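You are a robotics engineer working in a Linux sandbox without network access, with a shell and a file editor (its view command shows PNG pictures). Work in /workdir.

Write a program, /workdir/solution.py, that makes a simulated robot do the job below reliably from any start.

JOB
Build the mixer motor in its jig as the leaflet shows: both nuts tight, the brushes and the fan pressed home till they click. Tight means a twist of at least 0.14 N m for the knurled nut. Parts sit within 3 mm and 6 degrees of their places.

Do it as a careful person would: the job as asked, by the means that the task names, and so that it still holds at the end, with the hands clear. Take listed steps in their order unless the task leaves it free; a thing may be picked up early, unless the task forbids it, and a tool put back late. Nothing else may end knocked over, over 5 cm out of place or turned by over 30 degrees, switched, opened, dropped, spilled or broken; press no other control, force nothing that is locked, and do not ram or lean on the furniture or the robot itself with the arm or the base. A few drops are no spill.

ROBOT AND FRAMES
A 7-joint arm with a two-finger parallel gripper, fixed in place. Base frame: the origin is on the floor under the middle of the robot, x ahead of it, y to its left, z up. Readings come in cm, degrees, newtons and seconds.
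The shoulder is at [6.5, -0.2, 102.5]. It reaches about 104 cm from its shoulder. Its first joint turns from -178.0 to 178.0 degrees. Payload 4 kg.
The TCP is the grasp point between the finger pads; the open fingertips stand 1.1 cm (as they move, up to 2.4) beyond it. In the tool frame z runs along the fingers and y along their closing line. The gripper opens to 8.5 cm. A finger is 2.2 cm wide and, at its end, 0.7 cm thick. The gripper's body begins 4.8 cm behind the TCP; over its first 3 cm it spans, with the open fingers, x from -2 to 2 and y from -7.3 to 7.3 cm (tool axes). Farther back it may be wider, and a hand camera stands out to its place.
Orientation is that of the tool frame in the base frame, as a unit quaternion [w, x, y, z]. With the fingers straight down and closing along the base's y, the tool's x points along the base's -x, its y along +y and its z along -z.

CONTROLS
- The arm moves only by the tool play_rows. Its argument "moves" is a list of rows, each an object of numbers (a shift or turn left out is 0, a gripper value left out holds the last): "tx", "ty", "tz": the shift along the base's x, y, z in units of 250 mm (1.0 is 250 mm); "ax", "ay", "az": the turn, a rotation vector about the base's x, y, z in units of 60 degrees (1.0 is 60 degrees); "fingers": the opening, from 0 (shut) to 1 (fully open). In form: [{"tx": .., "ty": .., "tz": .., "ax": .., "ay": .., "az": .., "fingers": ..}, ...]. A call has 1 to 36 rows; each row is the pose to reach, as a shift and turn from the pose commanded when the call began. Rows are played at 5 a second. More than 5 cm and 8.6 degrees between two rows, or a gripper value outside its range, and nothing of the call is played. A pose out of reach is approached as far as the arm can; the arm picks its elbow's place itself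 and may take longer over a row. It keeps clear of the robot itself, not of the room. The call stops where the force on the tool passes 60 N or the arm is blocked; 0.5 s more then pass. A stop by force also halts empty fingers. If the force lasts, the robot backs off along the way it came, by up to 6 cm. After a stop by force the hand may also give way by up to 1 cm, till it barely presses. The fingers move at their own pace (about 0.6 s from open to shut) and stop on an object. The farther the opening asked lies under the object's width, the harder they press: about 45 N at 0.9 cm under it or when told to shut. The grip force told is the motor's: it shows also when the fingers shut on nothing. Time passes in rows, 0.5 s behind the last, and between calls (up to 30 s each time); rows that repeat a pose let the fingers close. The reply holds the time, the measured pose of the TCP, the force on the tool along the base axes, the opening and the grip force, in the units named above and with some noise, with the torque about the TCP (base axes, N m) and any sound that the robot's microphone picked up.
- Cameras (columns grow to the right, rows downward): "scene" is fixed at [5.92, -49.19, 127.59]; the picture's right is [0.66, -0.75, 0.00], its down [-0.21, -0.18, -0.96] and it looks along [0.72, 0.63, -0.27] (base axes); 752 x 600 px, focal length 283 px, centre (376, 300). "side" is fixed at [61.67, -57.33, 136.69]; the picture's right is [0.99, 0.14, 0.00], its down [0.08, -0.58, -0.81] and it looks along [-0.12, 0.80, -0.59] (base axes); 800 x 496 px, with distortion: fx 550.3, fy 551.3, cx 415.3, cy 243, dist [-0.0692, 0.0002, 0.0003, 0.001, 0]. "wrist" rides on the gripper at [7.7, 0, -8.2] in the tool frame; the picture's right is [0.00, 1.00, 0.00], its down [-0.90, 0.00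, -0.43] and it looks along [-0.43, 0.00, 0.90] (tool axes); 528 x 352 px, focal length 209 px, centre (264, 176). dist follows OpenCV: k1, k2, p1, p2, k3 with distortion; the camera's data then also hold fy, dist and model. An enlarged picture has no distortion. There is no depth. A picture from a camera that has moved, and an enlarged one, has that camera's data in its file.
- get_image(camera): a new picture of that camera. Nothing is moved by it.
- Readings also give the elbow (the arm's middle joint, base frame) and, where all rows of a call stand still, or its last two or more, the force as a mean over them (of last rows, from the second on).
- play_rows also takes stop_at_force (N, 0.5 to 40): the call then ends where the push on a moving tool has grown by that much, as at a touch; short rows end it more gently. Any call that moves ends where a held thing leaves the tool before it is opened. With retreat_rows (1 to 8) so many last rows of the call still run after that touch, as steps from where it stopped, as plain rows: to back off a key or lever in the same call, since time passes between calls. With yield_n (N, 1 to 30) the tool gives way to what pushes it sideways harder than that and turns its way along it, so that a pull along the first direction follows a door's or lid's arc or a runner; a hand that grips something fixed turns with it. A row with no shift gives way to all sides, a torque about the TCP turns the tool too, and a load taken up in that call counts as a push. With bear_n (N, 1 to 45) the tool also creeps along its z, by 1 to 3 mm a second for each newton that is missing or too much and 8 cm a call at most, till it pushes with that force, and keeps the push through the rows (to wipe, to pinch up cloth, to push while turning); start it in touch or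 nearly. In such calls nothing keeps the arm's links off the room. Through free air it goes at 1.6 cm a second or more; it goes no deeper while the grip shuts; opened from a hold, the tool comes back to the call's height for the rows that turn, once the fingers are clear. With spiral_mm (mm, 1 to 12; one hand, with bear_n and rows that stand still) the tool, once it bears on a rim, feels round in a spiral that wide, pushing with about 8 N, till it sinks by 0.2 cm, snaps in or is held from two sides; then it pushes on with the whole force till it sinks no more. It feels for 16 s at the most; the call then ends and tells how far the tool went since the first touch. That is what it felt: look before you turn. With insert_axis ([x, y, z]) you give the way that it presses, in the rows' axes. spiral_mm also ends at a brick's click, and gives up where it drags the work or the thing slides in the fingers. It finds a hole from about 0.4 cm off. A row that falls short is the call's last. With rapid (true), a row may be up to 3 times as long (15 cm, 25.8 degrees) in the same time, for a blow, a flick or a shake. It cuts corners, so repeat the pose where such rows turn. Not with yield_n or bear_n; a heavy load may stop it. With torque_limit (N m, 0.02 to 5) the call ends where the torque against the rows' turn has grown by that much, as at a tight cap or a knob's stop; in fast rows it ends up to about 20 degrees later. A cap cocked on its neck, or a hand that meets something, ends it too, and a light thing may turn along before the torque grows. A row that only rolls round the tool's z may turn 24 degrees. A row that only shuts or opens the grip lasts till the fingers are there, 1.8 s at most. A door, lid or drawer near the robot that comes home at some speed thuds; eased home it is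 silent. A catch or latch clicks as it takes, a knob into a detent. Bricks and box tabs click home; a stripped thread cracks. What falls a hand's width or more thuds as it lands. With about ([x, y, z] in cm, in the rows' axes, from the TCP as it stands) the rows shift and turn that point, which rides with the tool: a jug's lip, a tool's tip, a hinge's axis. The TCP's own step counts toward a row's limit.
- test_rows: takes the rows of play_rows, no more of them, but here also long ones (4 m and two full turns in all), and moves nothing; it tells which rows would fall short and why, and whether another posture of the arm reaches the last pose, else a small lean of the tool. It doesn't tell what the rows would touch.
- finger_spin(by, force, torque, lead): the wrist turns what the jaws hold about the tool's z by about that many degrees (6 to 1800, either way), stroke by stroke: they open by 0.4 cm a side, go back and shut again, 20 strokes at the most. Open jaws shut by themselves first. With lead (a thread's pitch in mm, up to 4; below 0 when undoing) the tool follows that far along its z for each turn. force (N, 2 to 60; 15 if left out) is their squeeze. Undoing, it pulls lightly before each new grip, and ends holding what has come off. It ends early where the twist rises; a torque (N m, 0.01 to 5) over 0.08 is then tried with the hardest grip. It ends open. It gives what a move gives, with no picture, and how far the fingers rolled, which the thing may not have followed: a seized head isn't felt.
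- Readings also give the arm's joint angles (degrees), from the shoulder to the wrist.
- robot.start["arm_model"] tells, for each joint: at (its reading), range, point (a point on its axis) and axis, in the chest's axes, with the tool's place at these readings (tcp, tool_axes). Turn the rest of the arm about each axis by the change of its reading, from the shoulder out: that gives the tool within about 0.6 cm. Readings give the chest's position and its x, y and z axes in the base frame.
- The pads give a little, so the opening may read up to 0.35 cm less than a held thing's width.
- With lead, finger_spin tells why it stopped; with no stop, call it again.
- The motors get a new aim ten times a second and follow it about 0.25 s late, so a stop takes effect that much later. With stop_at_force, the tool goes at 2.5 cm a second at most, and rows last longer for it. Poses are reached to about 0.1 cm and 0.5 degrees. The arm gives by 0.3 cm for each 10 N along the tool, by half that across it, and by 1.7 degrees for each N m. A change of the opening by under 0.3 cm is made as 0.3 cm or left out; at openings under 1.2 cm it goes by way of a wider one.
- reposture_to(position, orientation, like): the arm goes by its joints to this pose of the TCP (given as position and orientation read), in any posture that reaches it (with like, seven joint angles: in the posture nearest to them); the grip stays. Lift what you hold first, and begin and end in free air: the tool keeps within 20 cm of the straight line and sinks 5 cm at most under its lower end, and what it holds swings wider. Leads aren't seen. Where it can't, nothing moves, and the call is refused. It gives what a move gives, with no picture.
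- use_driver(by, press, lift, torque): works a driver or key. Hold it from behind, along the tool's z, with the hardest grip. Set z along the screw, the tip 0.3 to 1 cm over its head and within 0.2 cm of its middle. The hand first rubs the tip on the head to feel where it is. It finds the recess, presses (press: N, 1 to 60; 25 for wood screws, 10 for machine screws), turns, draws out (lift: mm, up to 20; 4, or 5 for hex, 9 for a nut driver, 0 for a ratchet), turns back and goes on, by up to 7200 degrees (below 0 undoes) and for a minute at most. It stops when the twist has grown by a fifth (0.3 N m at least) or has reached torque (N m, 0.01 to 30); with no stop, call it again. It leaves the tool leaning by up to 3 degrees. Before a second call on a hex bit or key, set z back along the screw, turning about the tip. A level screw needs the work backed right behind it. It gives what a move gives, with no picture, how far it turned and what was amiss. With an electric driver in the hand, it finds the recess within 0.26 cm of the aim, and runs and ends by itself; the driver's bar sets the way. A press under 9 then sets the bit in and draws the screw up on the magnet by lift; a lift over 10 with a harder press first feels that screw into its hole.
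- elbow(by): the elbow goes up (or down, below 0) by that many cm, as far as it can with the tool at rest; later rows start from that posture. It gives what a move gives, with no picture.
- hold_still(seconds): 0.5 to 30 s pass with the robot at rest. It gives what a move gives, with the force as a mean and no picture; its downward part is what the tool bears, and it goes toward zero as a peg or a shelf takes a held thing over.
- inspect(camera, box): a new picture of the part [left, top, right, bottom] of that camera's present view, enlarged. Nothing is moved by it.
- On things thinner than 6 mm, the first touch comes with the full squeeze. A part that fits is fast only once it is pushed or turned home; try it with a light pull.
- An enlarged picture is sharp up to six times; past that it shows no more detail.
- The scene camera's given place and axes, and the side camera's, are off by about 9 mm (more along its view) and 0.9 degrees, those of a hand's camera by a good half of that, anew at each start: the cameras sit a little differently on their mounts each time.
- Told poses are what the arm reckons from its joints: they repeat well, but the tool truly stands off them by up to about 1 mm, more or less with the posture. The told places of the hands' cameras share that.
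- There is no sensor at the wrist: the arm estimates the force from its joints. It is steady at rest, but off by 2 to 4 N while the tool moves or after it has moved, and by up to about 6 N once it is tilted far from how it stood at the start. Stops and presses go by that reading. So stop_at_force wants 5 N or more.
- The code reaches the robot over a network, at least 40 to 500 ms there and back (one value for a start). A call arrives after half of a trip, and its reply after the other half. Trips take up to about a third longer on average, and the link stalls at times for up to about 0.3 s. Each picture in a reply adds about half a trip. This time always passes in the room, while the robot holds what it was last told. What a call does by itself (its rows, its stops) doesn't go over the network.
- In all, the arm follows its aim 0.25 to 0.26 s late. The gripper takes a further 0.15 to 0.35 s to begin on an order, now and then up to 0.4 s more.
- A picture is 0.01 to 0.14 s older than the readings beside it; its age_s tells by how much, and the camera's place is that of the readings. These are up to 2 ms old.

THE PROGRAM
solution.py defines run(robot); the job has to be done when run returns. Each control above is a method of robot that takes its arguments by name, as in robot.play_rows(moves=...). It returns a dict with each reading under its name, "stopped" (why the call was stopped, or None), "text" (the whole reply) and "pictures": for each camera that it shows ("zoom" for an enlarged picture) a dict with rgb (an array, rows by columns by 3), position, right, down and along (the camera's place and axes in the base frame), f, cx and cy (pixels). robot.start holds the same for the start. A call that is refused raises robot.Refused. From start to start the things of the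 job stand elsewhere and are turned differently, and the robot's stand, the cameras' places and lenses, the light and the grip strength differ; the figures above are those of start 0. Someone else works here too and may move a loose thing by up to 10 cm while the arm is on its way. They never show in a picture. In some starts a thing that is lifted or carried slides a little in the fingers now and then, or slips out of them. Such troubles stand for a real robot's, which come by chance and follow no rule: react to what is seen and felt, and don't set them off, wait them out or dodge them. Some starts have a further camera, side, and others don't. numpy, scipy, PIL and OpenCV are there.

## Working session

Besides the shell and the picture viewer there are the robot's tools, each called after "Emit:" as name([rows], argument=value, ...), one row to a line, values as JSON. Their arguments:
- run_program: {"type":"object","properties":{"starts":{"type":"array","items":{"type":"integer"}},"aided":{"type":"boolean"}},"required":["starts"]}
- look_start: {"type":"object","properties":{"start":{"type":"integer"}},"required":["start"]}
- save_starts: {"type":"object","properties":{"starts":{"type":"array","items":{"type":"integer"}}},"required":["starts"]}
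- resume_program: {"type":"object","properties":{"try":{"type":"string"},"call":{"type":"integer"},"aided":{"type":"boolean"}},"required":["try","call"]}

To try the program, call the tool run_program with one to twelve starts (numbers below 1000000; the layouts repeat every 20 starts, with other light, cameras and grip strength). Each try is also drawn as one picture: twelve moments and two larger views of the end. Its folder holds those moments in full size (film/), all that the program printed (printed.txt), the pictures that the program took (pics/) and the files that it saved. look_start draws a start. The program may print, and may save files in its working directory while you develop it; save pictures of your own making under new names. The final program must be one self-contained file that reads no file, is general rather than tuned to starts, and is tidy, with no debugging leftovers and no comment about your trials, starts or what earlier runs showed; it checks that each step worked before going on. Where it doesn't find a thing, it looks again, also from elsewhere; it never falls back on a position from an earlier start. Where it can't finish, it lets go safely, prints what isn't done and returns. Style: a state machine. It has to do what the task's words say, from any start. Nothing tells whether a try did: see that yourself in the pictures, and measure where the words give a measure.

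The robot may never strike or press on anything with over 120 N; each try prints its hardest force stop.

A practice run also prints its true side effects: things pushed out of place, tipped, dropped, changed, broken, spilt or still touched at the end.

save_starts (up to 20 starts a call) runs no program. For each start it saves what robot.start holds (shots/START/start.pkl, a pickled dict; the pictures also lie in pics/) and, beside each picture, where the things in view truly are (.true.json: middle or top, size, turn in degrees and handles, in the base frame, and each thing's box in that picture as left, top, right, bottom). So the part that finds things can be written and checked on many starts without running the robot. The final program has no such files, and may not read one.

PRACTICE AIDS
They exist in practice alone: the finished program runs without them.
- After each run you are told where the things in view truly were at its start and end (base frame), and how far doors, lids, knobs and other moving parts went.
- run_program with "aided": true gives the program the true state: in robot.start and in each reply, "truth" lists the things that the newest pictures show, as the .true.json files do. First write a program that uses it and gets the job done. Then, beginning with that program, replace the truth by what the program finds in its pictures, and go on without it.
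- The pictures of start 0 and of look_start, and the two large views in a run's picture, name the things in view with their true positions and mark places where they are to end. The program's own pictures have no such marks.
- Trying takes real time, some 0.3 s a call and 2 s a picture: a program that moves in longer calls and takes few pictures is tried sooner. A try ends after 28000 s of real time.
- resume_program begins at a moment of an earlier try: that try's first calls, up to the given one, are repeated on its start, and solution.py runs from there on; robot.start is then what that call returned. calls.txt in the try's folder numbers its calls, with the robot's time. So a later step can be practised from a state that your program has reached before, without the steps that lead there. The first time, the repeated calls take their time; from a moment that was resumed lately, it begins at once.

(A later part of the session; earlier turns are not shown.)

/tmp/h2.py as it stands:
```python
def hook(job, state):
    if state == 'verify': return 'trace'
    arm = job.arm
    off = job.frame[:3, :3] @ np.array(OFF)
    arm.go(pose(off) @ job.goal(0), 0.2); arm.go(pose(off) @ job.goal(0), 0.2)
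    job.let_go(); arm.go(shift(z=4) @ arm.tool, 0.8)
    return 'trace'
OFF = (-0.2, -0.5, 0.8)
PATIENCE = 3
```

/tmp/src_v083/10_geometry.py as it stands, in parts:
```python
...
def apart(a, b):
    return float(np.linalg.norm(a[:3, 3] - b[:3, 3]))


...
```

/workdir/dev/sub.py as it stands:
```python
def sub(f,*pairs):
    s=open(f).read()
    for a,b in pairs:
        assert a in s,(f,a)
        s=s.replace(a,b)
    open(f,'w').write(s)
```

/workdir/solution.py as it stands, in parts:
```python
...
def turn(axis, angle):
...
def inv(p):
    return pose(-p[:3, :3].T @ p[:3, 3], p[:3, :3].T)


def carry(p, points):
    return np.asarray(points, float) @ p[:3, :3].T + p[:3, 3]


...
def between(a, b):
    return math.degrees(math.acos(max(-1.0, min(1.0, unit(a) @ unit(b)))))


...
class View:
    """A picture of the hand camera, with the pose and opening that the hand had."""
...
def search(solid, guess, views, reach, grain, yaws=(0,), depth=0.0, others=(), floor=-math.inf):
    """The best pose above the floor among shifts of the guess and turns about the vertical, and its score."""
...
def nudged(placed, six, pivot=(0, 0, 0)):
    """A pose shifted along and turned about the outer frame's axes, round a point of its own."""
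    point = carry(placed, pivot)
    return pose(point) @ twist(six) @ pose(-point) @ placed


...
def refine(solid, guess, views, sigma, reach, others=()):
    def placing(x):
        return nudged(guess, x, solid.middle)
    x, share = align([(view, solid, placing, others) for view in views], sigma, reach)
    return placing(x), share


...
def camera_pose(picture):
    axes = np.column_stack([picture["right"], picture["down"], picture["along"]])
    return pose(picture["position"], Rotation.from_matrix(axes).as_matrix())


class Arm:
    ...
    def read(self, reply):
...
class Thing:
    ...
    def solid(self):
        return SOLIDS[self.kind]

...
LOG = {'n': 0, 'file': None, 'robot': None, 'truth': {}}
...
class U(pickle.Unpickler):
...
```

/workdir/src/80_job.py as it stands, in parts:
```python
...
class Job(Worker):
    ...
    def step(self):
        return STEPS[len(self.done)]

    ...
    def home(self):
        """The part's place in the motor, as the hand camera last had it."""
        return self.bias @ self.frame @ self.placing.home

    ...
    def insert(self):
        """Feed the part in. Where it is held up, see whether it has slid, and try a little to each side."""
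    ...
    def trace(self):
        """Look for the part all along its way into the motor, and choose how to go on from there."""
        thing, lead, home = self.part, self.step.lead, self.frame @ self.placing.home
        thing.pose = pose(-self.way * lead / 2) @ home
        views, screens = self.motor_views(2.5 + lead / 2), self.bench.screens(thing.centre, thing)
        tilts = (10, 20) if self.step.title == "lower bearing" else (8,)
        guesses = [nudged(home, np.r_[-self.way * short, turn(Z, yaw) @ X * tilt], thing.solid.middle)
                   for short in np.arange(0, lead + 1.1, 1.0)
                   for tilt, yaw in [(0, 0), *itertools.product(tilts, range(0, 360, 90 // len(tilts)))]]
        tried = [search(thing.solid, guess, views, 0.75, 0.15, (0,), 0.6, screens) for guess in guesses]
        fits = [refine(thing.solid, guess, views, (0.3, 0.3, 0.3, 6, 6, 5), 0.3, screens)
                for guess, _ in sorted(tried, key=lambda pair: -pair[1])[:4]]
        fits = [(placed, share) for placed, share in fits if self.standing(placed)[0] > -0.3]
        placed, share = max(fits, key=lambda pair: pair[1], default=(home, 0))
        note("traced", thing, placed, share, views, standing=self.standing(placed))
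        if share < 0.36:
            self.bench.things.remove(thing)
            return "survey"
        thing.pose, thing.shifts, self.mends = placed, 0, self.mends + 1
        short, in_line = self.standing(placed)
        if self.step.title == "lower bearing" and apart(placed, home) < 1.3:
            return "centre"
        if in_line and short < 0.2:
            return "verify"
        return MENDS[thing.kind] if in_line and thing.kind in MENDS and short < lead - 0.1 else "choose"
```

```bash
cd /workdir && python dev/mont.py /tmp/m1.png 1 0.8 runs/085_start403/n0172_traced.jpg runs/084_start403/n0172_traced.jpg runs/085_start403/n0277_located.jpg; cat src/30_vision.py
```

```text
# ---------------------------------------------------------------- fitting solids to pictures

class View:
    """A picture of the hand camera, with the pose and opening that the hand had."""

    def __init__(self, picture, tool, opening, eye):
        self.rgb = np.ascontiguousarray(picture["rgb"][..., :3])
        self.f, self.centre = picture["f"], np.array([picture["cx"], picture["cy"]]) - 0.5
        self.tool, self.opening, self.eye = tool, opening, eye
        self.size = np.array(self.rgb.shape[1::-1])
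        self.floor = 0.35 * float(self.rgb.mean()) + 5
        self.blurred, self.fields = {}, {}

    @property
    def camera(self):
        return self.tool @ self.eye.mount

    def pixels(self, local):
        return local[..., :2] / np.maximum(local[..., 2:], 1e-3) * self.f + self.centre

    def project(self, points):
        return self.pixels(carry(inv(self.camera), points))

    def holds(self, pixels, margin=3):
        return ((pixels > margin) & (pixels < self.size - 1 - margin)).all(-1)

    def smooth(self, blur):
        return cv2.GaussianBlur(self.rgb.astype(np.float32), (0, 0), blur)

    def sample(self, pixels, blur):
        if blur not in self.blurred:
            if len(self.blurred) > 2:
                self.blurred.clear()
            self.blurred[blur] = self.smooth(blur)
        grid = pixels.astype(np.float32)
        return cv2.remap(self.blurred[blur], grid[..., 0], grid[..., 1], cv2.INTER_LINEAR,
                         borderMode=cv2.BORDER_REPLICATE)

    def edge_field(self, pixel):
        """Edge directions as doubled angles, in cells of about this many pixels."""
        shrink = 2 ** (max(0, round(2 * math.log2(pixel))) / 2)
        if shrink not in self.fields:
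            small = cv2.resize(self.smooth(0.4 * shrink + 0.4), None, fx=1 / shrink, fy=1 / shrink,
                               interpolation=cv2.INTER_LINEAR)
            level = cv2.blur(small.mean(-1), (3, 3))[..., None] + self.floor
            gx, gy = (cv2.Sobel(small, cv2.CV_32F, *d, scale=0.25) / level for d in ((1, 0), (0, 1)))
            xx, yy, xy = (gx * gx).sum(-1), (gy * gy).sum(-1), (gx * gy).sum(-1)
            field = np.dstack([xx - yy, 2 * xy]) / (xx + yy + 0.12 ** 2)[..., None]
            self.fields[shrink] = cv2.GaussianBlur(field, (0, 0), 0.7)
        return self.fields[shrink], shrink

    def behind_hand(self, points):
        """Which points (in the tool's frame) the fingers may hide."""
        low, high, _ = hand_boxes(self.opening)
        eye = self.eye.mount[:3, 3]
        enter, leave = ray_span(eye, (points - eye)[:, None], low[SEEN_BOXES] - self.eye.doubt,
                                high[SEEN_BOXES] + self.eye.doubt)
        return ((enter < leave) & (enter > 0) & (enter < 1)).any(1)

    def visible(self, solid, placed, others=()):
        """The contour points of a solid that this picture shows."""
        eye = self.camera[:3, 3]
        local_eye = carry(inv(placed), eye)
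        edges = solid.contours(local_eye)
        edges = edges[self.holds(self.project(carry(placed, edges[:, :3])))]
        edges = edges[~self.behind_hand(carry(inv(self.tool) @ placed, edges[:, :3]))]
        edges = edges[~solid.hides(edges[:, :3] + 1.5 * solid.cell * edges[:, 6:], local_eye)]
        for other, at in others:
            lifted = carry(inv(at) @ placed, edges[:, :3] + 0.08 * edges[:, 6:])
            edges = edges[~other.hides(lifted, carry(inv(at), eye))]
        return edges


class Trace:
    """The contour of a solid in one view, and the picture's edges that lie beside it."""

    def __init__(self, view, edges, to_camera, reach):
        self.view, self.edges, self.points = view, edges, edges[:, :3]
        local = carry(to_camera, self.points)
        self.origin = view.pixels(local)
        along = view.pixels(local + 0.01 * edges[:, 3:6] @ to_camera[:3, :3].T) - self.origin
        along /= np.linalg.norm(along, axis=1, keepdims=True) + 1e-12
        self.normal = along[:, ::-1] * (1, -1)
        self.scale = view.f / np.median(local[:, 2])
        step = max(1.0, reach * self.scale / 16)
        count = max(4, math.ceil(reach * self.scale / step))
        self.offsets = np.arange(-count - 2, count + 3) * step
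        line = self.origin[:, None] + self.offsets[:, None] * self.normal[:, None]
        blur = round(0.8 * step * 2) / 2
        left, mid, right = (view.sample(line + k * 1.5 * step * along[:, None], blur) for k in (-1, 0, 1))
        mean = (left + mid + right) / 3
        level = mean[:, 1:-1].mean(-1) + view.floor
        across = np.linalg.norm(mean[:, 2:] - mean[:, :-2], axis=-1) / level
        lengthwise = np.linalg.norm(right - left, axis=-1)[:, 1:-1] / 1.5 / level
        before, here, after = across[:, :-2], across[:, 1:-1], across[:, 2:]
        power = np.maximum(here - lengthwise[:, 1:-1], 0) ** 2
        self.strength = np.where((here > before) & (here >= after), power / (power + 0.06 ** 2), 0)
        bend = np.minimum(before - 2 * here + after, -1e-9)
        self.found = self.offsets[2:-2] + step * np.clip(0.5 * (before - after) / bend, -0.5, 0.5)

    def place(self, to_camera):
        return ((self.view.pixels(carry(to_camera, self.points)) - self.origin) * self.normal).sum(1)

    def match(self, place, spread):
        """For each point the way to its likeliest edge (cm), and that edge's weight."""
        gap = (self.found - place[:, None]) / self.scale
        spread = max(spread, 0.8 / self.scale)
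        weight = self.strength * np.exp(-0.5 * (gap / spread) ** 2)
        best = (np.arange(len(gap)), weight.argmax(1))
        return gap[best], weight[best]


def align(sights, sigma, reach, start=None, finest=0.022):
    """Fit parameters with a prior of spread `sigma`, so that solids lie on the edges of pictures.

    A sight is (view, solid, function from the parameters to the solid's pose, what may hide it).
    Returns the parameters and the share of the contour that found an edge.
    """
    sigma = np.asarray(sigma, float)
    x = np.zeros(len(sigma)) if start is None else np.array(start, float)
    spread, traces = reach / 2, []
    while True:
        traces = []
        for view, solid, placing, others in sights:
            edges = view.visible(solid, placing(x), others)
            if len(edges) > 8:
                traces.append((Trace(view, edges, inv(view.camera) @ placing(x), 2.5 * spread), placing))
        if not traces:
            return x, 0.0
        frames = [inv(trace.view.camera) for trace, _ in traces]
        for _ in range(6):
            rows, gaps, weights = [], [], []
            for (trace, placing), frame in zip(traces, frames):
                place = trace.place(frame @ placing(x))
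                gap, weight = trace.match(place, spread)
                rows.append(np.stack([trace.place(frame @ placing(x + d)) - place
                                      for d in np.eye(len(x)) * 1e-3], 1) / (1e-3 * trace.scale))
                gaps.append(gap)
                weights.append(weight)
            rows, gaps, weights = np.vstack(rows), np.concatenate(gaps), np.concatenate(weights)
            trust = weights / (3 * spread) ** 2
            normal = rows.T @ (rows * trust[:, None]) + np.diag(sigma ** -2)
            x = x + np.linalg.solve(normal, rows.T @ (gaps * trust) - x / sigma ** 2)
        if spread <= finest:
            return x, float(weights.mean())
        spread = max(finest, spread * 0.55)


def sweep(solid, placed, offsets, views, grain, others=(), most=160):
    """How well the solid's contour lies on edges when it is moved by each of the offsets."""
    total, count = np.zeros(len(offsets)), 0.0
    for view in views:
        edges = view.visible(solid, placed, others)
        if len(edges) < 12:
            continue
        weight = len(edges)
        edges = edges[np.linspace(0, len(edges) - 1, min(most, len(edges))).astype(int)]
        frame = inv(view.camera)
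        local = carry(frame @ placed, edges[:, :3])
        along = view.pixels(local + 0.01 * edges[:, 3:6] @ (frame @ placed)[:3, :3].T) - view.pixels(local)
        angle = 2 * np.arctan2(along[:, 1], along[:, 0])
        field, shrink = view.edge_field(0.7 * grain * view.f / np.median(local[:, 2]))
        moved = local.astype(np.float32) + (offsets @ frame[:3, :3].T).astype(np.float32)[:, None]
        grid = ((view.pixels(moved) + 0.5) / shrink - 0.5).astype(np.float32)
        found = cv2.remap(field, grid[..., 0], grid[..., 1], cv2.INTER_LINEAR)
        total -= weight * (found[..., 0] @ np.cos(angle) + found[..., 1] @ np.sin(angle)) / len(edges)
        count += weight
    return total / max(count, 1)


def lattice(reach, grain, depth=0.0):
    across = np.arange(-round(reach / grain), round(reach / grain) + 1) * grain
    up = np.arange(-round(depth / grain), round(depth / grain) + 1) * grain
    return np.stack(np.meshgrid(across, across, up), -1).reshape(-1, 3)


def search(solid, guess, views, reach, grain, yaws=(0,), depth=0.0, others=(), floor=-math.inf):
    """The best pose above the floor among shifts of the guess and turns about the vertical, and its score."""
    offsets, spare = lattice(reach, grain, depth), carry(guess, solid.skin)[:, 2].min() - floor
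    guess = shift(z=max(-spare, 0)) @ guess
    offsets, best = offsets[offsets[:, 2] >= -max(spare, 0)], (guess, -1.0)
    for yaw in yaws:
        placed = pose(guess[:3, 3], turn(Z, yaw) @ guess[:3, :3])
        scores = sweep(solid, placed, offsets, views, grain, others)
        if scores.max() > best[1]:
            best = (pose(offsets[scores.argmax()]) @ placed, float(scores.max()))
    return best


def nudged(placed, six, pivot=(0, 0, 0)):
    """A pose shifted along and turned about the outer frame's axes, round a point of its own."""
    point = carry(placed, pivot)
    return pose(point) @ twist(six) @ pose(-point) @ placed


def farthest(solid, a, b):
    """How far any point of a solid moves from one pose to the other."""
    return float(np.linalg.norm(carry(a, solid.skin) - carry(b, solid.skin), axis=1).max())


def refine(solid, guess, views, sigma, reach, others=()):
    def placing(x):
        return nudged(guess, x, solid.middle)
    x, share = align([(view, solid, placing, others) for view in views], sigma, reach)
    return placing(x), share
```

View /tmp/m1.png

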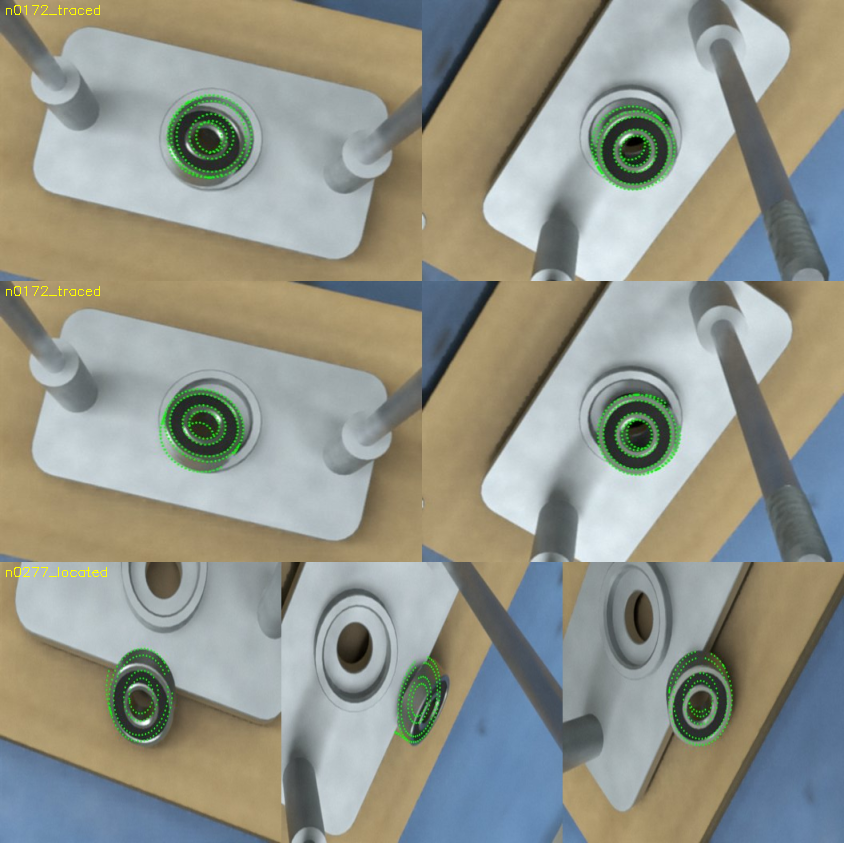

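```bash
cd /workdir && cat dev/tools.py | head -60; ls -t /tmp/*.py | head -12; ls runs/085_start403/pics | head -12; ls runs/082_start405/pics | head; ls runs/085_start403/*.pkl | head -3
```

```text
import sys, pickle, glob, json
sys.path.insert(0,'/workdir/dev')
_src=''.join(open(f).read() for f in sorted(glob.glob('/workdir/src/*.py')))
exec(compile(_src,'all_src','exec'),globals())
np.set_printoptions(precision=3,suppress=True,linewidth=200)
M0=pose([7.557,-0.03,-8.234],np.array([[0,1,0],[-0.90265,0,-0.43037],[-0.43037,0,0.90265]]).T)
class E:
    mount=M0.copy(); doubt=0.6
def campose(z):
    return pose(z['position'],Rotation.from_matrix(np.column_stack([z['right'],z['down'],z['along']])).as_matrix())
def mkview(z,eye=E): return View(z,campose(z)@inv(M0),z.get('w',8.5),eye)
def rectify(v,frame,half,res=0.02,grid=1.0):
    hx,hy=half
    xs=np.arange(-hx,hx,res); ys=np.arange(hy,-hy,-res)
    P=np.stack(np.meshgrid(xs,ys,[0.]),-1)[:,:,0]
    px=v.project(carry(frame,P)).astype(np.float32)
    im=cv2.remap(v.rgb,px[...,0],px[...,1],cv2.INTER_CUBIC)
    if grid:
        o=im.copy()
        for g in np.arange(-20,20,grid):
            c=(255,0,0) if abs(g)<1e-6 else (0,255,0)
            cv2.line(o,(int(round((g+hx)/res)),0),(int(round((g+hx)/res)),5000),c,1); cv2.line(o,(0,int(round((hy-g)/res))),(5000,int(round((hy-g)/res))),c,1)
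        im=cv2.addWeighted(im,0.7,o,0.3,0)
    return im
def overlay(v,items,sc=1.0,others=(),crop=False):
    im=cv2.resize(v.rgb,None,fx=sc,fy=sc,interpolation=cv2.INTER_CUBIC)
    for solid,at in items:
        e=v.visible(solid,at,others)
        for u,w in (v.project(carry(at,e[:,:3]))+0.5)*sc-0.5:
            cv2.circle(im,(int(u*16),int(w*16)),10,(0,255,0),-1,cv2.LINE_AA,4)
    return im
def sheet(ims,cols,out='/tmp/m1.png'):
    h=max(i.shape[0] for i in ims); w=max(i.shape[1] for i in ims)
    ims=[np.pad(i,((0,h-i.shape[0]),(0,w-i.shape[1]),(0,0))) for i in ims]
    while len(ims)%cols: ims.append(np.zeros_like(ims[0]))
    cv2.imwrite(out,np.vstack([np.hstack(ims[i:i+cols]) for i in range(0,len(ims),cols)])[...,::-1])
def loop_report(solid,pairs,spread=0.04):
    """per rim: outward and height correction from (view,pose) pairs"""
    for k,prism in enumerate(solid.prisms):
        for t,z in ((0,prism.z0),(1,prism.z1)):
            p,n=prism.outline(0.02); tree=cKDTree(np.c_[p+n*prism.flare*t,np.full(len(p),z)])
            trs=[]
            for v,at in pairs:
                e=v.visible(solid,at); d,i=tree.query(e[:,:3]); m=(d<0.015)&(abs(e[:,5])<0.1)
                if m.sum()<5: continue
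                e=e[m]; nn=np.c_[n[i[m]],np.zeros(m.sum())]
                tc=inv(v.camera)@at; tr=Trace(v,e,tc,0.2)
                J=[]
                for dd in (nn,np.tile(Z,(len(nn),1))):
                    J.append(((v.pixels(carry(tc,e[:,:3]+1e-3*dd))-tr.origin)*tr.normal).sum(1)/1e-3)
                trs.append((tr,np.stack(J,1)))
            if not trs: continue
            x=np.zeros(2)
            for sp in (spread,spread,spread,spread*.6,spread*.6,0.015,0.015,0.015):
                A=np.eye(2)*0.3; b=-0.3*x; W=[]
                for tr,J in trs:
                    g,w=tr.match(J@x,sp); Jc=J/tr.scale; A=A+Jc.T@(Jc*w[:,None]); b=b+Jc.T@(g*w); W.append(w)
                x=x+np.linalg.solve(A,b)
            W=np.concatenate(W); size=2*(prism.half+prism.flare*t)
            if W.mean()>0.15: print(f'  {k} {"cut" if prism.cut else "add"} at {prism.at} size {size} -> {size+2*x[0]}  z {z:.2f} -> {z+x[1]:.3f}  n={len(W)} w={W.mean():.2f}')
/tmp/h2.py
/tmp/e2.py
/tmp/e1.py
/tmp/h1.py
/tmp/t21.py
/tmp/solution_v076.py
/tmp/final_check.py
/tmp/t20.py
/tmp/t19.py
/tmp/t18.py
/tmp/fin.py
/tmp/t17.py
191_zoom.json
191_zoom.png
198_zoom.json
198_zoom.png
201_zoom.json
201_zoom.png
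241_zoom.json
241_zoom.png
243_zoom.json
243_zoom.png
245_zoom.json
245_zoom.png
288_zoom.json
288_zoom.png
290_zoom.json
290_zoom.png
373_zoom.json
373_zoom.png
375_zoom.json
375_zoom.png
runs/085_start403/chart.pkl
runs/085_start403/s0167_1_trace.pkl
runs/085_start403/s0172_1_centre.pkl
```

```bash
cd /workdir && cat /tmp/t21.py; sed -n 1,110p src/40_arm.py; for r in 082_start405 083_start403 084_start403 085_start403 078_start405 079_start403 080_start405 081_start403; do echo $r $(ls runs/$r/pics | grep png | head -4) $(ls runs/$r/*trace.pkl | head -3); done
```

```text
import glob,re
for f in sorted(glob.glob('runs/0[5-7]*/log.txt')):
    L=open(f).read().split('\n'); on=False; out=[]; last=None; n=0
    for l in L:
        if '==' in l:
            on='upper bearing' in l
            if on and '== seat' in l and last: out.append('P'+last); last=None
        if not on: continue
        m=re.search(r'closed .*err=(.*)',l)
        if m: out.append('err'+m[1])
        m=re.search(r'inserted short=(\S+) .*off=\[(\S+ \S+)',l)
        if m: out.append('I'+m[1]+'('+m[2]+')'); n=0
        m=re.search(r'push short=(\S+)',l)
        if m: n+=1; last=m[1]+'x%d'%n
        m=re.search(r'seated aside=(\S+) left=(\S+)',l)
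        if m: out.append('S'+(m[1]+':' if m[1]!='0' else '')+m[2]); last=None
        m=re.search(r'verified bearing share (\S+).*local=(.*) tilt=(\S+)',l)
        if m: out.append('V'+m[1]+m[2]+m[3])
    if any(o[0]=='V' for o in out): print(f[5:17].replace('start',''),' '.join(out))


# ---------------------------------------------------------------- the arm

FULL_OPEN = 8.5


class Trouble(Exception):
    """Something went otherwise than planned. `remedy` is the state that deals with it."""

    def __init__(self, what, remedy="recover"):
        super().__init__(what)
        self.remedy = remedy


class Eye:
    """Where the hand camera sits on the tool, as told and as calibrated, and how it renders the table's blue."""

    def __init__(self, told):
        self.told, self.mount, self.doubt = told, told, 1.0
        self.table = None


def camera_pose(picture):
    axes = np.column_stack([picture["right"], picture["down"], picture["along"]])
    return pose(picture["position"], Rotation.from_matrix(axes).as_matrix())


class Arm:
    def __init__(self, robot):
        self.robot, self.heard, self.gripping = robot, [], False
        self.read(robot.start)
        self.aim, self.asked = self.tool, self.opening
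        model, chest = robot.start["arm_model"], np.array(robot.start["chest position"])
        points = np.array(model["point"]) + chest
        self.shoulder = np.r_[points[0, :2], points[1, 2]]
        self.upper_arm = np.linalg.norm(points[3] - points[1])
        self.forearm = np.linalg.norm(points[5] - points[3])
        self.hand = np.linalg.norm(np.array(model["tcp"]) + chest - points[5])
        self.axles = list(zip(points, model["axis"], model["at"]))
        self.modelled = pose(model["tcp"] + chest, np.transpose(model["tool_axes"]))
        self.lens = robot.start["pictures"]["wrist"]
        self.eye = Eye(inv(self.tool) @ camera_pose(self.lens))

    def read(self, reply):
        w, x, y, z = reply["orientation"]
        self.tool = pose(reply["position"], Rotation.from_quat([x, y, z, w]).as_matrix())
        self.force, self.torque = np.array(reply["ft_force"]), np.array(reply["torque"])
        self.opening, self.joints = reply["width"], reply["joint angles"]
        self.stopped, self.text = reply["stopped"], reply["text"]
        self.listen(reply)
        return reply

    def listen(self, reply):
        for line in re.findall(r"^heard: (.*)$", reply["text"], re.MULTILINE):
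            self.heard = self.heard + re.findall(r"\w+", line)
        return reply

    @property
    def shied(self):
        """Whether the last move ended only because the arm came near the robot's own stand."""
        return "robot's body" in (self.stopped or "")

    @property
    def twisted(self):
        """Whether the wrist or the shoulder has gone over into its mirrored posture, where it soon meets its limits."""
        return self.joints[5] < 0 and abs(self.joints[4]) > 95 or abs(self.joints[2]) > 90

    # -- what the arm can reach

    def polar(self, tool):
        """Bearing, distance and height round the shoulder, then the tool's lean (two numbers) and roll."""
        offset = tool[:3, 3] - self.shoulder
        local = turn(Z, -heading(offset)) @ tool[:3, :3]
        lean = swing(-Z, local[:, 2])
        roll = heading(lean.T @ local[:, 0])
        return np.r_[heading(offset), np.hypot(*offset[:2]), tool[2, 3], rotvec(lean)[:2], roll]

    def here(self):
        """The tool's polar pose, its roll counted on past half a turn as the wrist has it."""
        polar = self.polar(self.tool)
        if abs(polar[5]) > 140 and polar[5] * self.joints[6] < 0:
            polar[5] -= 360 * np.sign(polar[5])
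        return polar

    def from_polar(self, polar):
        bearing, distance, height, lean_x, lean_y, roll = polar
        lean = Rotation.from_rotvec([lean_x, lean_y, 0], degrees=True).as_matrix()
        position = np.r_[(self.shoulder + turn(Z, bearing) @ X * distance)[:2], height]
        return pose(position, turn(Z, bearing) @ lean @ tool_down(roll))

    def from_joints(self, joints):
        tool = self.modelled
        for (point, axis, at), angle in reversed(list(zip(self.axles, joints))):
            tool = pose(point) @ spin(axis, angle - at) @ pose(-point) @ tool
        return tool

    def spare(self, tool):
        """How much reach is to spare (cm), at the elbow or at the wrist."""
        x, y, z = (tool[:3, 3] - self.hand * tool[:3, 2] - self.shoulder).tolist()
        out, length, a, b = math.hypot(x, y), math.hypot(x, y, z), self.upper_arm, self.forearm
        cosine = (b * b + length * length - a * a) / (2 * b * length)
        droop = math.acos(min(1.0, max(-1.0, cosine))) - math.asin(z / length)
        fold = between((x, y, -out * math.tan(droop)) if droop < math.pi / 2 else -Z, tool[:3, 2])
        return min(a + b - 0.6 - length, length - 27, out - 20, (114 - fold) / 3)

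    # -- moving

    def play(self, poses, opening=None, base=None, **options):
        """Play poses as rows. They count from the measured pose unless `base` is given."""
082_start405 288_zoom.png 290_zoom.png 373_zoom.png 375_zoom.png runs/082_start405/s0252_1_trace.pkl
083_start403 191_zoom.png 198_zoom.png 201_zoom.png 265_zoom.png runs/083_start403/s0167_1_trace.pkl
084_start403 1000_zoom.png 1002_zoom.png 1004_zoom.png 1007_zoom.png runs/084_start403/s0167_1_trace.pkl runs/084_start403/s0356_1_trace.pkl
085_start403 191_zoom.png 198_zoom.png 201_zoom.png 241_zoom.png runs/085_start403/s0167_1_trace.pkl runs/085_start403/s0210_1_trace.pkl
078_start405 287_zoom.png 290_zoom.png 371_zoom.png 373_zoom.png runs/078_start405/s0252_1_trace.pkl runs/078_start405/s0331_1_trace.pkl runs/078_start405/s0388_1_trace.pkl
079_start403 319_zoom.png 321_zoom.png 325_zoom.png 327_zoom.png runs/079_start403/s0203_1_trace.pkl
080_start405 288_zoom.png 290_zoom.png 373_zoom.png 375_zoom.png runs/080_start405/s0252_1_trace.pkl runs/080_start405/s0332_1_trace.pkl runs/080_start405/s0409_1_trace.pkl
081_start403 190_zoom.png 198_zoom.png 201_zoom.png 288_zoom.png runs/081_start403/s0167_1_trace.pkl runs/081_start403/s0251_1_trace.pkl runs/081_start403/s0332_1_trace.pkl
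```

```bash
cd /workdir && cat > /tmp/e3.py <<'EOF'
import sys
sys.path.insert(0, 'dev')
from sub import sub
sub('src/80_job.py',
('''        tilts = (10, 20) if self.step.title == "lower bearing" else (8,)
        guesses = [nudged(home, np.r_[-self.way * short, turn(Z, yaw) @ X * tilt], thing.solid.middle)
                   for short in np.arange(0, lead + 1.1, 1.0)
                   for tilt, yaw in [(0, 0), *itertools.product(tilts, range(0, 360, 90 // len(tilts)))]]
        tried = [search(thing.solid, guess, views, 0.75, 0.15, (0,), 0.6, screens) for guess in guesses]
        fits = [refine(thing.solid, guess, views, (0.3, 0.3, 0.3, 6, 6, 5), 0.3, screens)
                for guess, _ in sorted(tried, key=lambda pair: -pair[1])[:4]]
''', '''        lower = self.step.title == "lower bearing"      # no shaft or stud holds it up or keeps it straight
        shorts, tilts, depth = ([0.2], (8, 15, 22), 0.15) if lower else (np.arange(0, lead + 1.1, 1.0), (8,), 0.6)
        guesses = [nudged(home, np.r_[-self.way * short, turn(Z, yaw) @ X * tilt], thing.solid.middle)
                   for short in shorts
                   for tilt, yaw in [(0, 0), *itertools.product(tilts, range(0, 360, 90 // len(tilts)))]]
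        tried = [search(thing.solid, guess, views, 0.75, 0.15, (0,), depth, screens) for guess in guesses]
        fits = [refine(thing.solid, guess, views, (0.3, 0.3, 0.3, 6, 6, 5), 0.3, screens)
                for guess, _ in sorted(tried, key=lambda pair: -pair[1])[:8 if lower else 4]]
'''))
EOF
python /tmp/e3.py; ./mk.sh; cat > /tmp/t22.py <<'EOF'
import json, glob, re, sys, time
exec(open('/workdir/solution.py').read())
from PIL import Image
class R: calls=0; start={}
LOG['robot']=R()
def note(what, thing=None, placed=None, share=None, views=(), **kw):
    if what=='traced':
        loc=inv(job.frame)@placed
        print('   share %.2f'%share, 'middle', np.round(carry(loc,thing.solid.middle)-(0,0,2.05),2), 'axis', np.round(loc[:3,2],2), 'tilt %.0f'%between(placed[:3,2],Z))
for run,pk,pics in (('082_start405','s0252',(288,290)),('083_start403','s0167',(198,201)),('084_start403','s0167',(198,201)),('085_start403','s0167',(198,201)),('081_start403','s0167',(198,201)),('082_start405','s0252',(373,375)),('083_start403','s0167',(263,265)),('085_start403','s0167',(243,245))):
    RESUME=run+'/x'
    job,state,_=U(open(f'runs/{run}/{pk}_1_trace.pkl','rb')).load()
    have=sorted(int(os.path.basename(f).split('_')[0]) for f in glob.glob(f'runs/{run}/pics/*_zoom.png'))
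    pics=[n for n in have if n>=pics[0]-1][:2]
    def views_of(thing,margin):
        out=[]
        for n in pics:
            z=json.load(open(f'runs/{run}/pics/{n}_zoom.json')); z=z.get('camera',z); z['rgb']=np.array(Image.open(f'runs/{run}/pics/{n}_zoom.png'))
            out.append(View(z,camera_pose(z)@inv(job.arm.eye.told),8.5,job.arm.eye))
        return out
    job.views_of=views_of
    t=time.time(); print(run,pics); print('   ',job.trace(),'%.1fs'%(time.time()-t))
EOF
python /tmp/t22.py
```

```text
082_start405 [288, 290]
   share 0.69 middle [ 0.   -0.14  0.21] axis [-0.02  0.24  0.97] tilt 14
    centre 1.0s
083_start403 [198, 201]
   share 0.63 middle [-0.15 -0.31  0.32] axis [0.18 0.35 0.92] tilt 23
    centre 1.1s
084_start403 [198, 201]
   share 0.62 middle [-0.15 -0.37  0.35] axis [0.16 0.33 0.93] tilt 21
    centre 1.1s
085_start403 [198, 201]
   share 0.62 middle [-0.14 -0.3   0.31] axis [0.16 0.35 0.92] tilt 23
    centre 1.0s
081_start403 [198, 201]
   share 0.83 middle [0.12 0.14 0.31] axis [-0.19 -0.22  0.96] tilt 17
    centre 1.1s
082_start405 [373, 375]
   share 0.83 middle [ 0.02  0.02 -0.02] axis [-0.02  0.01  1.  ] tilt 1
    centre 1.0s
083_start403 [265, 267]
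   share 0.66 middle [-0.02 -0.4   0.36] axis [0.   0.45 0.89] tilt 27
    centre 1.1s
085_start403 [243, 245]
   share 0.34 middle [ 0.02 -0.06 -0.1 ] axis [-0.01 -0.12  0.99] tilt 7
    survey 1.0s
```

```bash
cd /workdir && cat > /tmp/e4.py <<'EOF'
import sys
sys.path.insert(0, 'dev')
from sub import sub
sub('src/80_job.py',
('''        if self.step.title == "lower bearing" and apart(placed, home) < 1.3:
            return "centre"
''', '''        if lower and apart(placed, home) < 1.3:
            return "centre" if math.dist(carry(placed, (0, 0, -0.5))[:2], home[:2, 3]) > 0.13 else "seat"
'''))
EOF
python /tmp/e4.py; sed -i 's/^PATIENCE = 3/PATIENCE = 4\nJob.survey = lambda self: None/' /tmp/h2.py; ./mk.sh "077_start405/s0252_1_verify.pkl 077_start403/s0163_1_insert.pkl" 1 "" /tmp/h2.py
```

```text
(no output)
```

Emit:
resume_program(try="077_start403", call=163, aided=false)

```text
start 403: the program ran to its end; ended at 471 s after 85 calls; force stops 0; side effects: none; picture: runs/086_start403/film.png
truly, at the start (base frame, cm): lower bracket middle [20.1, 60.5, 80.3], turned -160.0 degrees; sealed bearing middle [46.5, 38.8, 73.7], turned -45.0 degrees; mixer armature middle [37.5, 59.9, 73.8], turned 75.0 degrees; air baffle middle [5.9, 68.6, 72.8], turned -45.0 degrees; field coil middle [43.4, 67.3, 75.6], turned 142.0 degrees; upper bracket middle [42.4, 52.0, 73.7], turned -149.0 degrees; sealed bearing middle [50.8, 34.5, 73.7], turned -45.0 degrees; spacer sleeve middle [19.5, 50.3, 74.1], turned -149.0 degrees; spacer sleeve middle [33.4, 36.5, 74.1], turned -144.0 degrees; knurled nut middle [24.2, 49.5, 72.8], turned -159.0 degrees; carbon brush middle [59.4, 37.2, 72.7], turned -50.0 degrees; knurled nut middle [62.6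, 46.0, 72.8], turned -173.0 degrees; carbon brush middle [66.2, 43.6, 72.7], turned -30.0 degrees; cooling fan middle [56.3, 18.0, 72.8], turned -105.0 degrees; drilled block middle [18.2, 74.8, 73.2], turned -45.0 degrees
truly, at the end (base frame, cm): lower bracket middle [35.2, 49.4, 81.3], turned 135.0 degrees; sealed bearing middle [34.9, 49.2, 75.5], turned -53.0 degrees; mixer armature middle [37.5, 59.9, 73.8], turned 75.0 degrees; air baffle middle [5.9, 68.6, 72.8], turned -45.0 degrees; field coil middle [43.4, 67.3, 75.6], turned 142.0 degrees; upper bracket middle [68.0, 22.5, 73.7], turned -150.0 degrees; sealed bearing middle [50.8, 34.5, 73.7], turned -45.0 degrees; spacer sleeve middle [19.5, 50.3, 74.1], turned -149.0 degrees; spacer sleeve middle [33.4, 36.5, 74.1], turned -144.0 degrees; knurled nut middle [24.2, 49.5, 72.8], turned -159.0 degrees; carbon brush middle [59.4, 37.2, 72.7], turned -50.0 degrees; knurled nut middle [62.6, 46.0, 72.8], turned -173.0 degrees; carbon brush middle [66.2, 43.6, 72.7], turned -30.0 degrees; cooling fan middle [56.3, 18.0, 72.8], turned -105.0 degrees; parts board middle [48.3, 32.1, 73.0], turned -45.0 degrees
done 1 None the lower bearing lies beside its seat
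```

```bash
cd /workdir && grep -v "push short\|anchor" runs/086_start403/log.txt | cut -c1-200 | head -40; sed -n 110,165p src/40_arm.py; sed -n 176,184p runs/086_start403/calls.txt | cut -c1-400
```

```text
[167] == trace lower bearing t=4
[172] traced bearing share 0.62 at [34.81 49.24 75.36] moved [-0.32 -0.11  0.11] rot [-7.73 21.81 -3.59] standing=[0.31 0.  ]
[172] == centre lower bearing t=12
[175] squeezed width=2.20 force=[ 0.8 -0.8  1.3] at=[-0.04  0.03  0.08] foot=-0.60 top=-0.18
[181] hooked force=[-0.8 -1.7  1.2] at=[-0.15 -0.04  0.57]
[182] shoved force=[-5.7 -5.7 13.7] at=[-0.7  -0.52 -0.22]
[183] TROUBLE in centre: the lower bearing lies beside its seat 
[183] == trace lower bearing t=28
[188] traced bearing share 0.62 at [34.8  49.26 75.37] moved [-0.33 -0.09  0.12] rot [-7.03 21.2  -3.1 ] standing=[0.32 0.  ]
[188] == centre lower bearing t=35
[191] squeezed width=2.20 force=[-1.4 -0.9  1.6] at=[-0.04  0.06  0.03] foot=-0.58 top=-0.18
[197] hooked force=[ 0.  -0.3  1.4] at=[-0.07  0.04  0.62]
[198] shoved force=[-4.6 -4.9 18. ] at=[-0.5  -0.36  0.01]
[199] TROUBLE in centre: the lower bearing lies beside its seat 
[199] == trace lower bearing t=51
[204] traced bearing share 0.61 at [34.81 49.25 75.36] moved [-0.33 -0.1   0.1 ] rot [-7.69 20.8  -3.11] standing=[0.3 0. ]
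[204] == centre lower bearing t=57
[207] squeezed width=2.20 force=[-2.5  0.9  1.1] at=[-0.04  0.11 -0.02] foot=-0.59 top=-0.18
[213] hooked force=[-1.  -1.3  1.2] at=[-0.07 -0.07  0.6 ]
[214] shoved force=[-5.7 -3.7 19. ] at=[-0.52 -0.37  0.01]
[215] TROUBLE in centre: the lower bearing lies beside its seat 
[215] == trace lower bearing t=71
[220] traced bearing share 0.61 at [34.81 49.24 75.35] moved [-0.33 -0.11  0.1 ] rot [-8.33 20.9  -3.7 ] standing=[0.3 0. ]
[220] == centre lower bearing t=78
[223] squeezed width=2.20 force=[-2.4  1.   1.2] at=[-0.07  0.03  0.1 ] foot=-0.60 top=-0.19
[229] hooked force=[-0.2 -0.7  2.2] at=[-0.1  -0.05  0.61]
[230] shoved force=[-3.7 -3.8 17.8] at=[-0.54 -0.29  0.12]
[231] STOP play_rows stopped in row 5: the held thing left the tool; the commanded pose is now the measured one
[231] TROUBLE in centre: the lower bearing lies beside its seat 
[231] == trace lower bearing t=93
[236] traced bearing share 0.63 at [34.81 49.22 75.37] moved [-0.32 -0.13  0.11] rot [-8.1  20.31  4.31] standing=[0.31 0.  ]
[236] == centre lower bearing t=100
[239] squeezed width=2.20 force=[-1.4  0.1  1. ] at=[-0.07  0.03 -0.  ] foot=-0.61 top=-0.20
[245] hooked force=[0.8 0.3 1.8] at=[0.11 0.04 0.77]
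[246] shoved force=[-2.  -3.6 15.8] at=[-0.49 -0.35  0.1 ]
[247] TROUBLE in centre: the lower bearing lies beside its seat 
[247] == leave lower bearing t=114
        """Play poses as rows. They count from the measured pose unless `base` is given."""
        base = self.tool if base is None else base
        if opening is not None:
            self.asked = float(np.clip(opening, 0, FULL_OPEN))
        for first in range(0, len(poses), 36):
            rows = []
            for p in poses[first:first + 36]:
                numbers = np.r_[(p[:3, 3] - base[:3, 3]) / 25, rotvec(p @ inv(base)) / 60]
                rows.append(dict(zip(("tx", "ty", "tz", "ax", "ay", "az"), map(float, numbers))))
                if opening is not None:
                    rows[-1]["fingers"] = self.asked / FULL_OPEN
                if len(rows) > 1 and np.linalg.norm(numbers[3:]) > 2.9:
                    break
            self.read(self.robot.play_rows(moves=rows, **options))
            base = self.aim = self.tool if self.stopped else poses[first + len(rows) - 1]
            if self.gripping and (self.opening < self.asked + 0.1 or "left the tool" in (self.stopped or "")):
                note("LOST", width=self.opening, asked=self.asked, at=self.tool[:3, 3], text=self.stopped, heard=self.heard)
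                self.gripping = False
                raise Trouble("the part slipped out of the fingers", "slipped")
            if self.stopped:
                return False
            if len(rows) < len(poses[first:first + 36]):
                return self.play(poses[first + len(rows):], None, base, **options)
        return True

    @staticmethod
    def line(start, goal, step=4.0, angle=7.5):
        rows = max(apart(start, goal) / step, np.linalg.norm(rotvec(goal @ inv(start))) / angle)
        count = max(1, math.ceil(rows))
        return [blend(start, goal, (i + 1) / count) for i in range(count)]

    def go(self, goal, step=4.0, opening=None, **options):
        return self.play(self.line(self.tool, goal, step), opening, **options)

    def push(self, offset, step=0.2, **options):
        """Move the commanded pose on by an offset, whatever the tool has met."""
        return self.play(self.line(self.aim, pose(offset) @ self.aim, step), base=self.aim, **options)

    def set_fingers(self, opening):
        self.play([self.aim], opening, base=self.aim)

    def raise_elbow(self, slack):
        """Bring the elbow back to its top if the upper arm has turned by more than `slack`."""
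        if slack < abs(self.joints[2]) < 90:
            self.read(self.robot.elbow(by=25))

    def go_by_joints(self, goal, like):
        x, y, z, w = Rotation.from_matrix(goal[:3, :3]).as_quat().tolist()
        try:
            self.read(self.robot.reposture_to(position=goal[:3, 3].tolist(), orientation=[w, x, y, z],
                                              like=[float(angle) for angle in like]))
        except self.robot.Refused:
            return False
        note("REPOSTURE", joints=self.joints, like=like)
        self.aim = self.tool
        return True
176 291.2 s play_rows
177 292.6 s play_rows
178 293.8 s play_rows
179 294.5 s play_rows
180 296.3 s play_rows
181 298.2 s play_rows
182 304.7 s play_rows
183 306.3 s play_rows
184 309.2 s play_rows
```

```bash
cd /workdir && for r in 078_start405 080_start405 081_start403; do echo "--- $r"; grep -v "push short\|anchor\|==" runs/$r/log.txt | cut -c1-170 | head -14; done; ls runs/078_start405 | grep -v "jpg\|pkl"; grep -n "def centre" -A24 runs/078_start405/solution.py runs/080_start405/solution.py 2>/dev/null | cut -c28-
```

```text
--- 078_start405
[257] traced bearing share 0.72 at [39.03 39.02 75.26] moved [0.1  0.11 0.02] rot [11.06 -8.8  -5.42] standing=[0.22 0.  ]
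[261] wipe stroke=[-0.51 -0.57  0.  ] force=[ 0.5 -0.3  8.2] at=[0.08 0.14 0.44]
[262] wiped force=[2.1 0.9 7.8] at=[-0.35 -0.38  0.25]
[279] seated aside=0.65 left=0.51
[294] seated aside=-0.65 left=0.16
[329] seated aside=0 left=0.29
[331] TROUBLE in seat: the lower bearing does not go home 
[336] traced bearing share 0.71 at [39.03 39.01 75.26] moved [0.09 0.09 0.01] rot [ 9.85 -9.94  4.24] standing=[0.21 1.  ]
[340] wipe stroke=[-0.51 -0.54  0.  ] force=[-0.7 -1.4  9.4] at=[0.07 0.11 0.43]
[341] wiped force=[0.6 0.4 6.8] at=[-0.47 -0.47  0.22]
[357] seated aside=0.65 left=0.52
[373] seated aside=-0.65 left=0.17
[385] STOP play_rows stopped in row 2: the force on the tool passed its limit at 60 N (the readings are from after the stop); the commanded pose is now the measured one
[386] seated aside=0 left=0.34
--- 080_start405
[257] traced bearing share 0.71 at [39.03 39.02 75.26] moved [0.1  0.11 0.01] rot [11.04 -8.94 -4.53] standing=[0.21 0.  ]
[260] squeezed width=2.21 force=[ 1.  -0.2  5.1] at=[0.02 0.07 0.13] foot=0.35 top=0.06
[266] hooked force=[2.6 1.4 4.5] at=[0.01 0.09 0.01]
[267] shoved force=[9.5 7.4 6.7] at=[-0.31 -0.19  0.39]
[282] seated aside=0.65 left=0.49
[295] seated aside=-0.65 left=0.17
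[330] seated aside=0 left=0.33
[332] TROUBLE in seat: the lower bearing does not go home 
[337] traced bearing share 0.70 at [39.03 39.02 75.26] moved [0.09 0.1  0.01] rot [10.28 -9.47  4.88] standing=[0.21 1.  ]
[340] squeezed width=2.21 force=[ 1.3 -0.2  5. ] at=[0.02 0.03 0.07] foot=0.34 top=0.05
[346] hooked force=[0.6 0.8 5. ] at=[0.04 0.04 0.03]
[347] shoved force=[6.9 6.6 6.1] at=[-0.24 -0.22  0.38]
[362] seated aside=0.65 left=0.50
[375] seated aside=-0.65 left=0.18
--- 081_start403
[172] traced bearing share 0.83 at [35.31 49.36 75.36] moved [0.18 0.01 0.11] rot [  1.58 -16.29  -1.75] standing=[0.31 0.  ]
[175] squeezed width=2.16 force=[ 0.4 -1.8  0. ] at=[ 0.01 -0.    0.04] foot=0.32 top=0.06
[181] hooked force=[0.8 0.1 4.8] at=[0.07 0.09 0.11]
[182] shoved force=[6.3 6.1 4.5] at=[-0.15 -0.18  0.29]
[200] seated aside=0.65 left=0.37
[215] seated aside=-0.65 left=0.05
[249] seated aside=0 left=0.24
[251] TROUBLE in seat: the lower bearing does not go home 
[256] traced bearing share 0.79 at [35.2  49.43 75.3 ] moved [0.07 0.08 0.05] rot [11.5  -8.27  1.99] standing=[0.25 0.  ]
[259] squeezed width=2.16 force=[ 0.4 -1.5  1.2] at=[-0.01  0.01 -0.  ] foot=0.31 top=0.02
[265] hooked force=[0.  0.8 5. ] at=[0.03 0.09 0.01]
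[266] shoved force=[4.9 6.4 5. ] at=[-0.23 -0.17  0.28]
[283] seated aside=0.65 left=0.35
[297] seated aside=-0.65 left=0.06
calls.txt
film
film.png
log.txt
pics
printed.txt
solution.py
py:807:    def centre(self):
py-808-        return carry(self.pose, self.solid.middle)
py-809-
py-810-
py-811-class Bench:
py-812-    def __init__(self, height):
py-813-        self.height, self.outline = height, np.zeros((0, 2))
py-814-        self.things, self.mirages = [], []
py-815-
py-816-    def all(self, kind):
py-817-        return [thing for thing in self.things if thing.kind == kind]
py-818-
py-819-    def loose(self):
py-820-        return [thing for thing in self.things if thing.kind in GRIPS and not thing.fitted]
py-821-
py-822-    def support(self, points, kind=None):
py-823-        """The height of the table, jig or board at these points, or of a peg that this kind would sit on."""
py-824-        height = np.full(points.shape[:-1], float(self.height))
py-825-        for thing in self.all("jig") + self.all("board"):
py-826-            local, plate = carry(inv(thing.pose), points)[..., :2], thing.solid.prisms[0]
py-827-            height[(np.abs(local) < plate.half).all(-1)] = self.height + plate.z1
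py-828-            for peg in PEGS if thing.kind == "board" and kind in ("bearing", "nut") else ():
py-829-                height[np.linalg.norm(local - peg, axis=-1) < 1.0] = self.height + (1.4 if kind == "bearing" else 2.0)
py-830-        return height
py-831-

py:807:    def centre(self):
py-808-        return carry(self.pose, self.solid.middle)
py-809-
py-810-
py-811-class Bench:
py-812-    def __init__(self, height):
py-813-        self.height, self.outline = height, np.zeros((0, 2))
py-814-        self.things, self.mirages = [], []
py-815-
py-816-    def all(self, kind):
py-817-        return [thing for thing in self.things if thing.kind == kind]
py-818-
py-819-    def loose(self):
py-820-        return [thing for thing in self.things if thing.kind in GRIPS and not thing.fitted]
py-821-
py-822-    def support(self, points, kind=None):
py-823-        """The height of the table, jig or board at these points, or of a peg that this kind would sit on."""
py-824-        height = np.full(points.shape[:-1], float(self.height))
py-825-        for thing in self.all("jig") + self.all("board"):
py-826-            local, plate = carry(inv(thing.pose), points)[..., :2], thing.solid.prisms[0]
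py-827-            height[(np.abs(local) < plate.half).all(-1)] = self.height + plate.z1
py-828-            for peg in PEGS if thing.kind == "board" and kind in ("bearing", "nut") else ():
py-829-                height[np.linalg.norm(local - peg, axis=-1) < 1.0] = self.height + (1.4 if kind == "bearing" else 2.0)
py-830-        return height
py-831-

py:2410:    def centre(self):
py-2411-        """Move a bearing that rides on its seat's edge to the middle: a squeeze between the studs, a shove across."""
py-2412-        arm, thing, grasp = self.arm, self.part, self.chosen[1]
py-2413-        tool, home = self.home @ grasp.hold, self.frame @ self.placing.home
py-2414-        across = unit(tool[:3, 0] * (1, 1, 0))
py-2415-        foot, top = ((carry(thing.pose, (0, 0, z)) - home[:3, 3]) @ across for z in (-0.5, thing.solid.high[2]))
py-2416-        around = pose(0.42 * Z + min(top, 0.3) * across) @ tool
py-2417-        self.travel(shift(z=3) @ around, open_wide(grasp.grip))
py-2418-        self.edge_on(around, 0.2)
py-2419-        arm.set_fingers(grasp.grip.width - 0.2)
py-2420-        note("squeezed", width=arm.opening, force=arm.force, at=arm.tool[:3, 3] - around[:3, 3], foot=foot, top=top)
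py-2421-        arm.set_fingers(grasp.grip.width + 0.8)
py-2422-        arm.go(shift(z=1.5) @ arm.tool, 0.4)
py-2423-        arm.set_fingers(0.5)
py-2424-        side = across * math.copysign(1, foot)
py-2425-        rim = pose(top * across + 1.45 * side) @ self.fingertips(swing(tool[:3, 2], across - Z) @ tool[:3, :3], 0.5)
py-2426-        arm.go(pose(1.5 * Z - side) @ rim, 0.4)
py-2427-        if self.edge_on(shift(z=1.0) @ rim, 0.2):
py-2428-            arm.go(shift(z=-0.15) @ rim, 0.1, stop_at_force=5)
py-2429-            note("hooked", force=arm.force, at=arm.tool[:3, 3] - rim[:3, 3])
py-2430-            arm.push(-side * (0.6 + abs(foot)), 0.06, stop_at_force=15)
py-2431-            note("shoved", force=arm.force, at=arm.tool[:3, 3] - rim[:3, 3])
py-2432-        arm.go(shift(z=1.2) @ arm.tool, 0.3)
py-2433-        return "seat"
py-2434-
```

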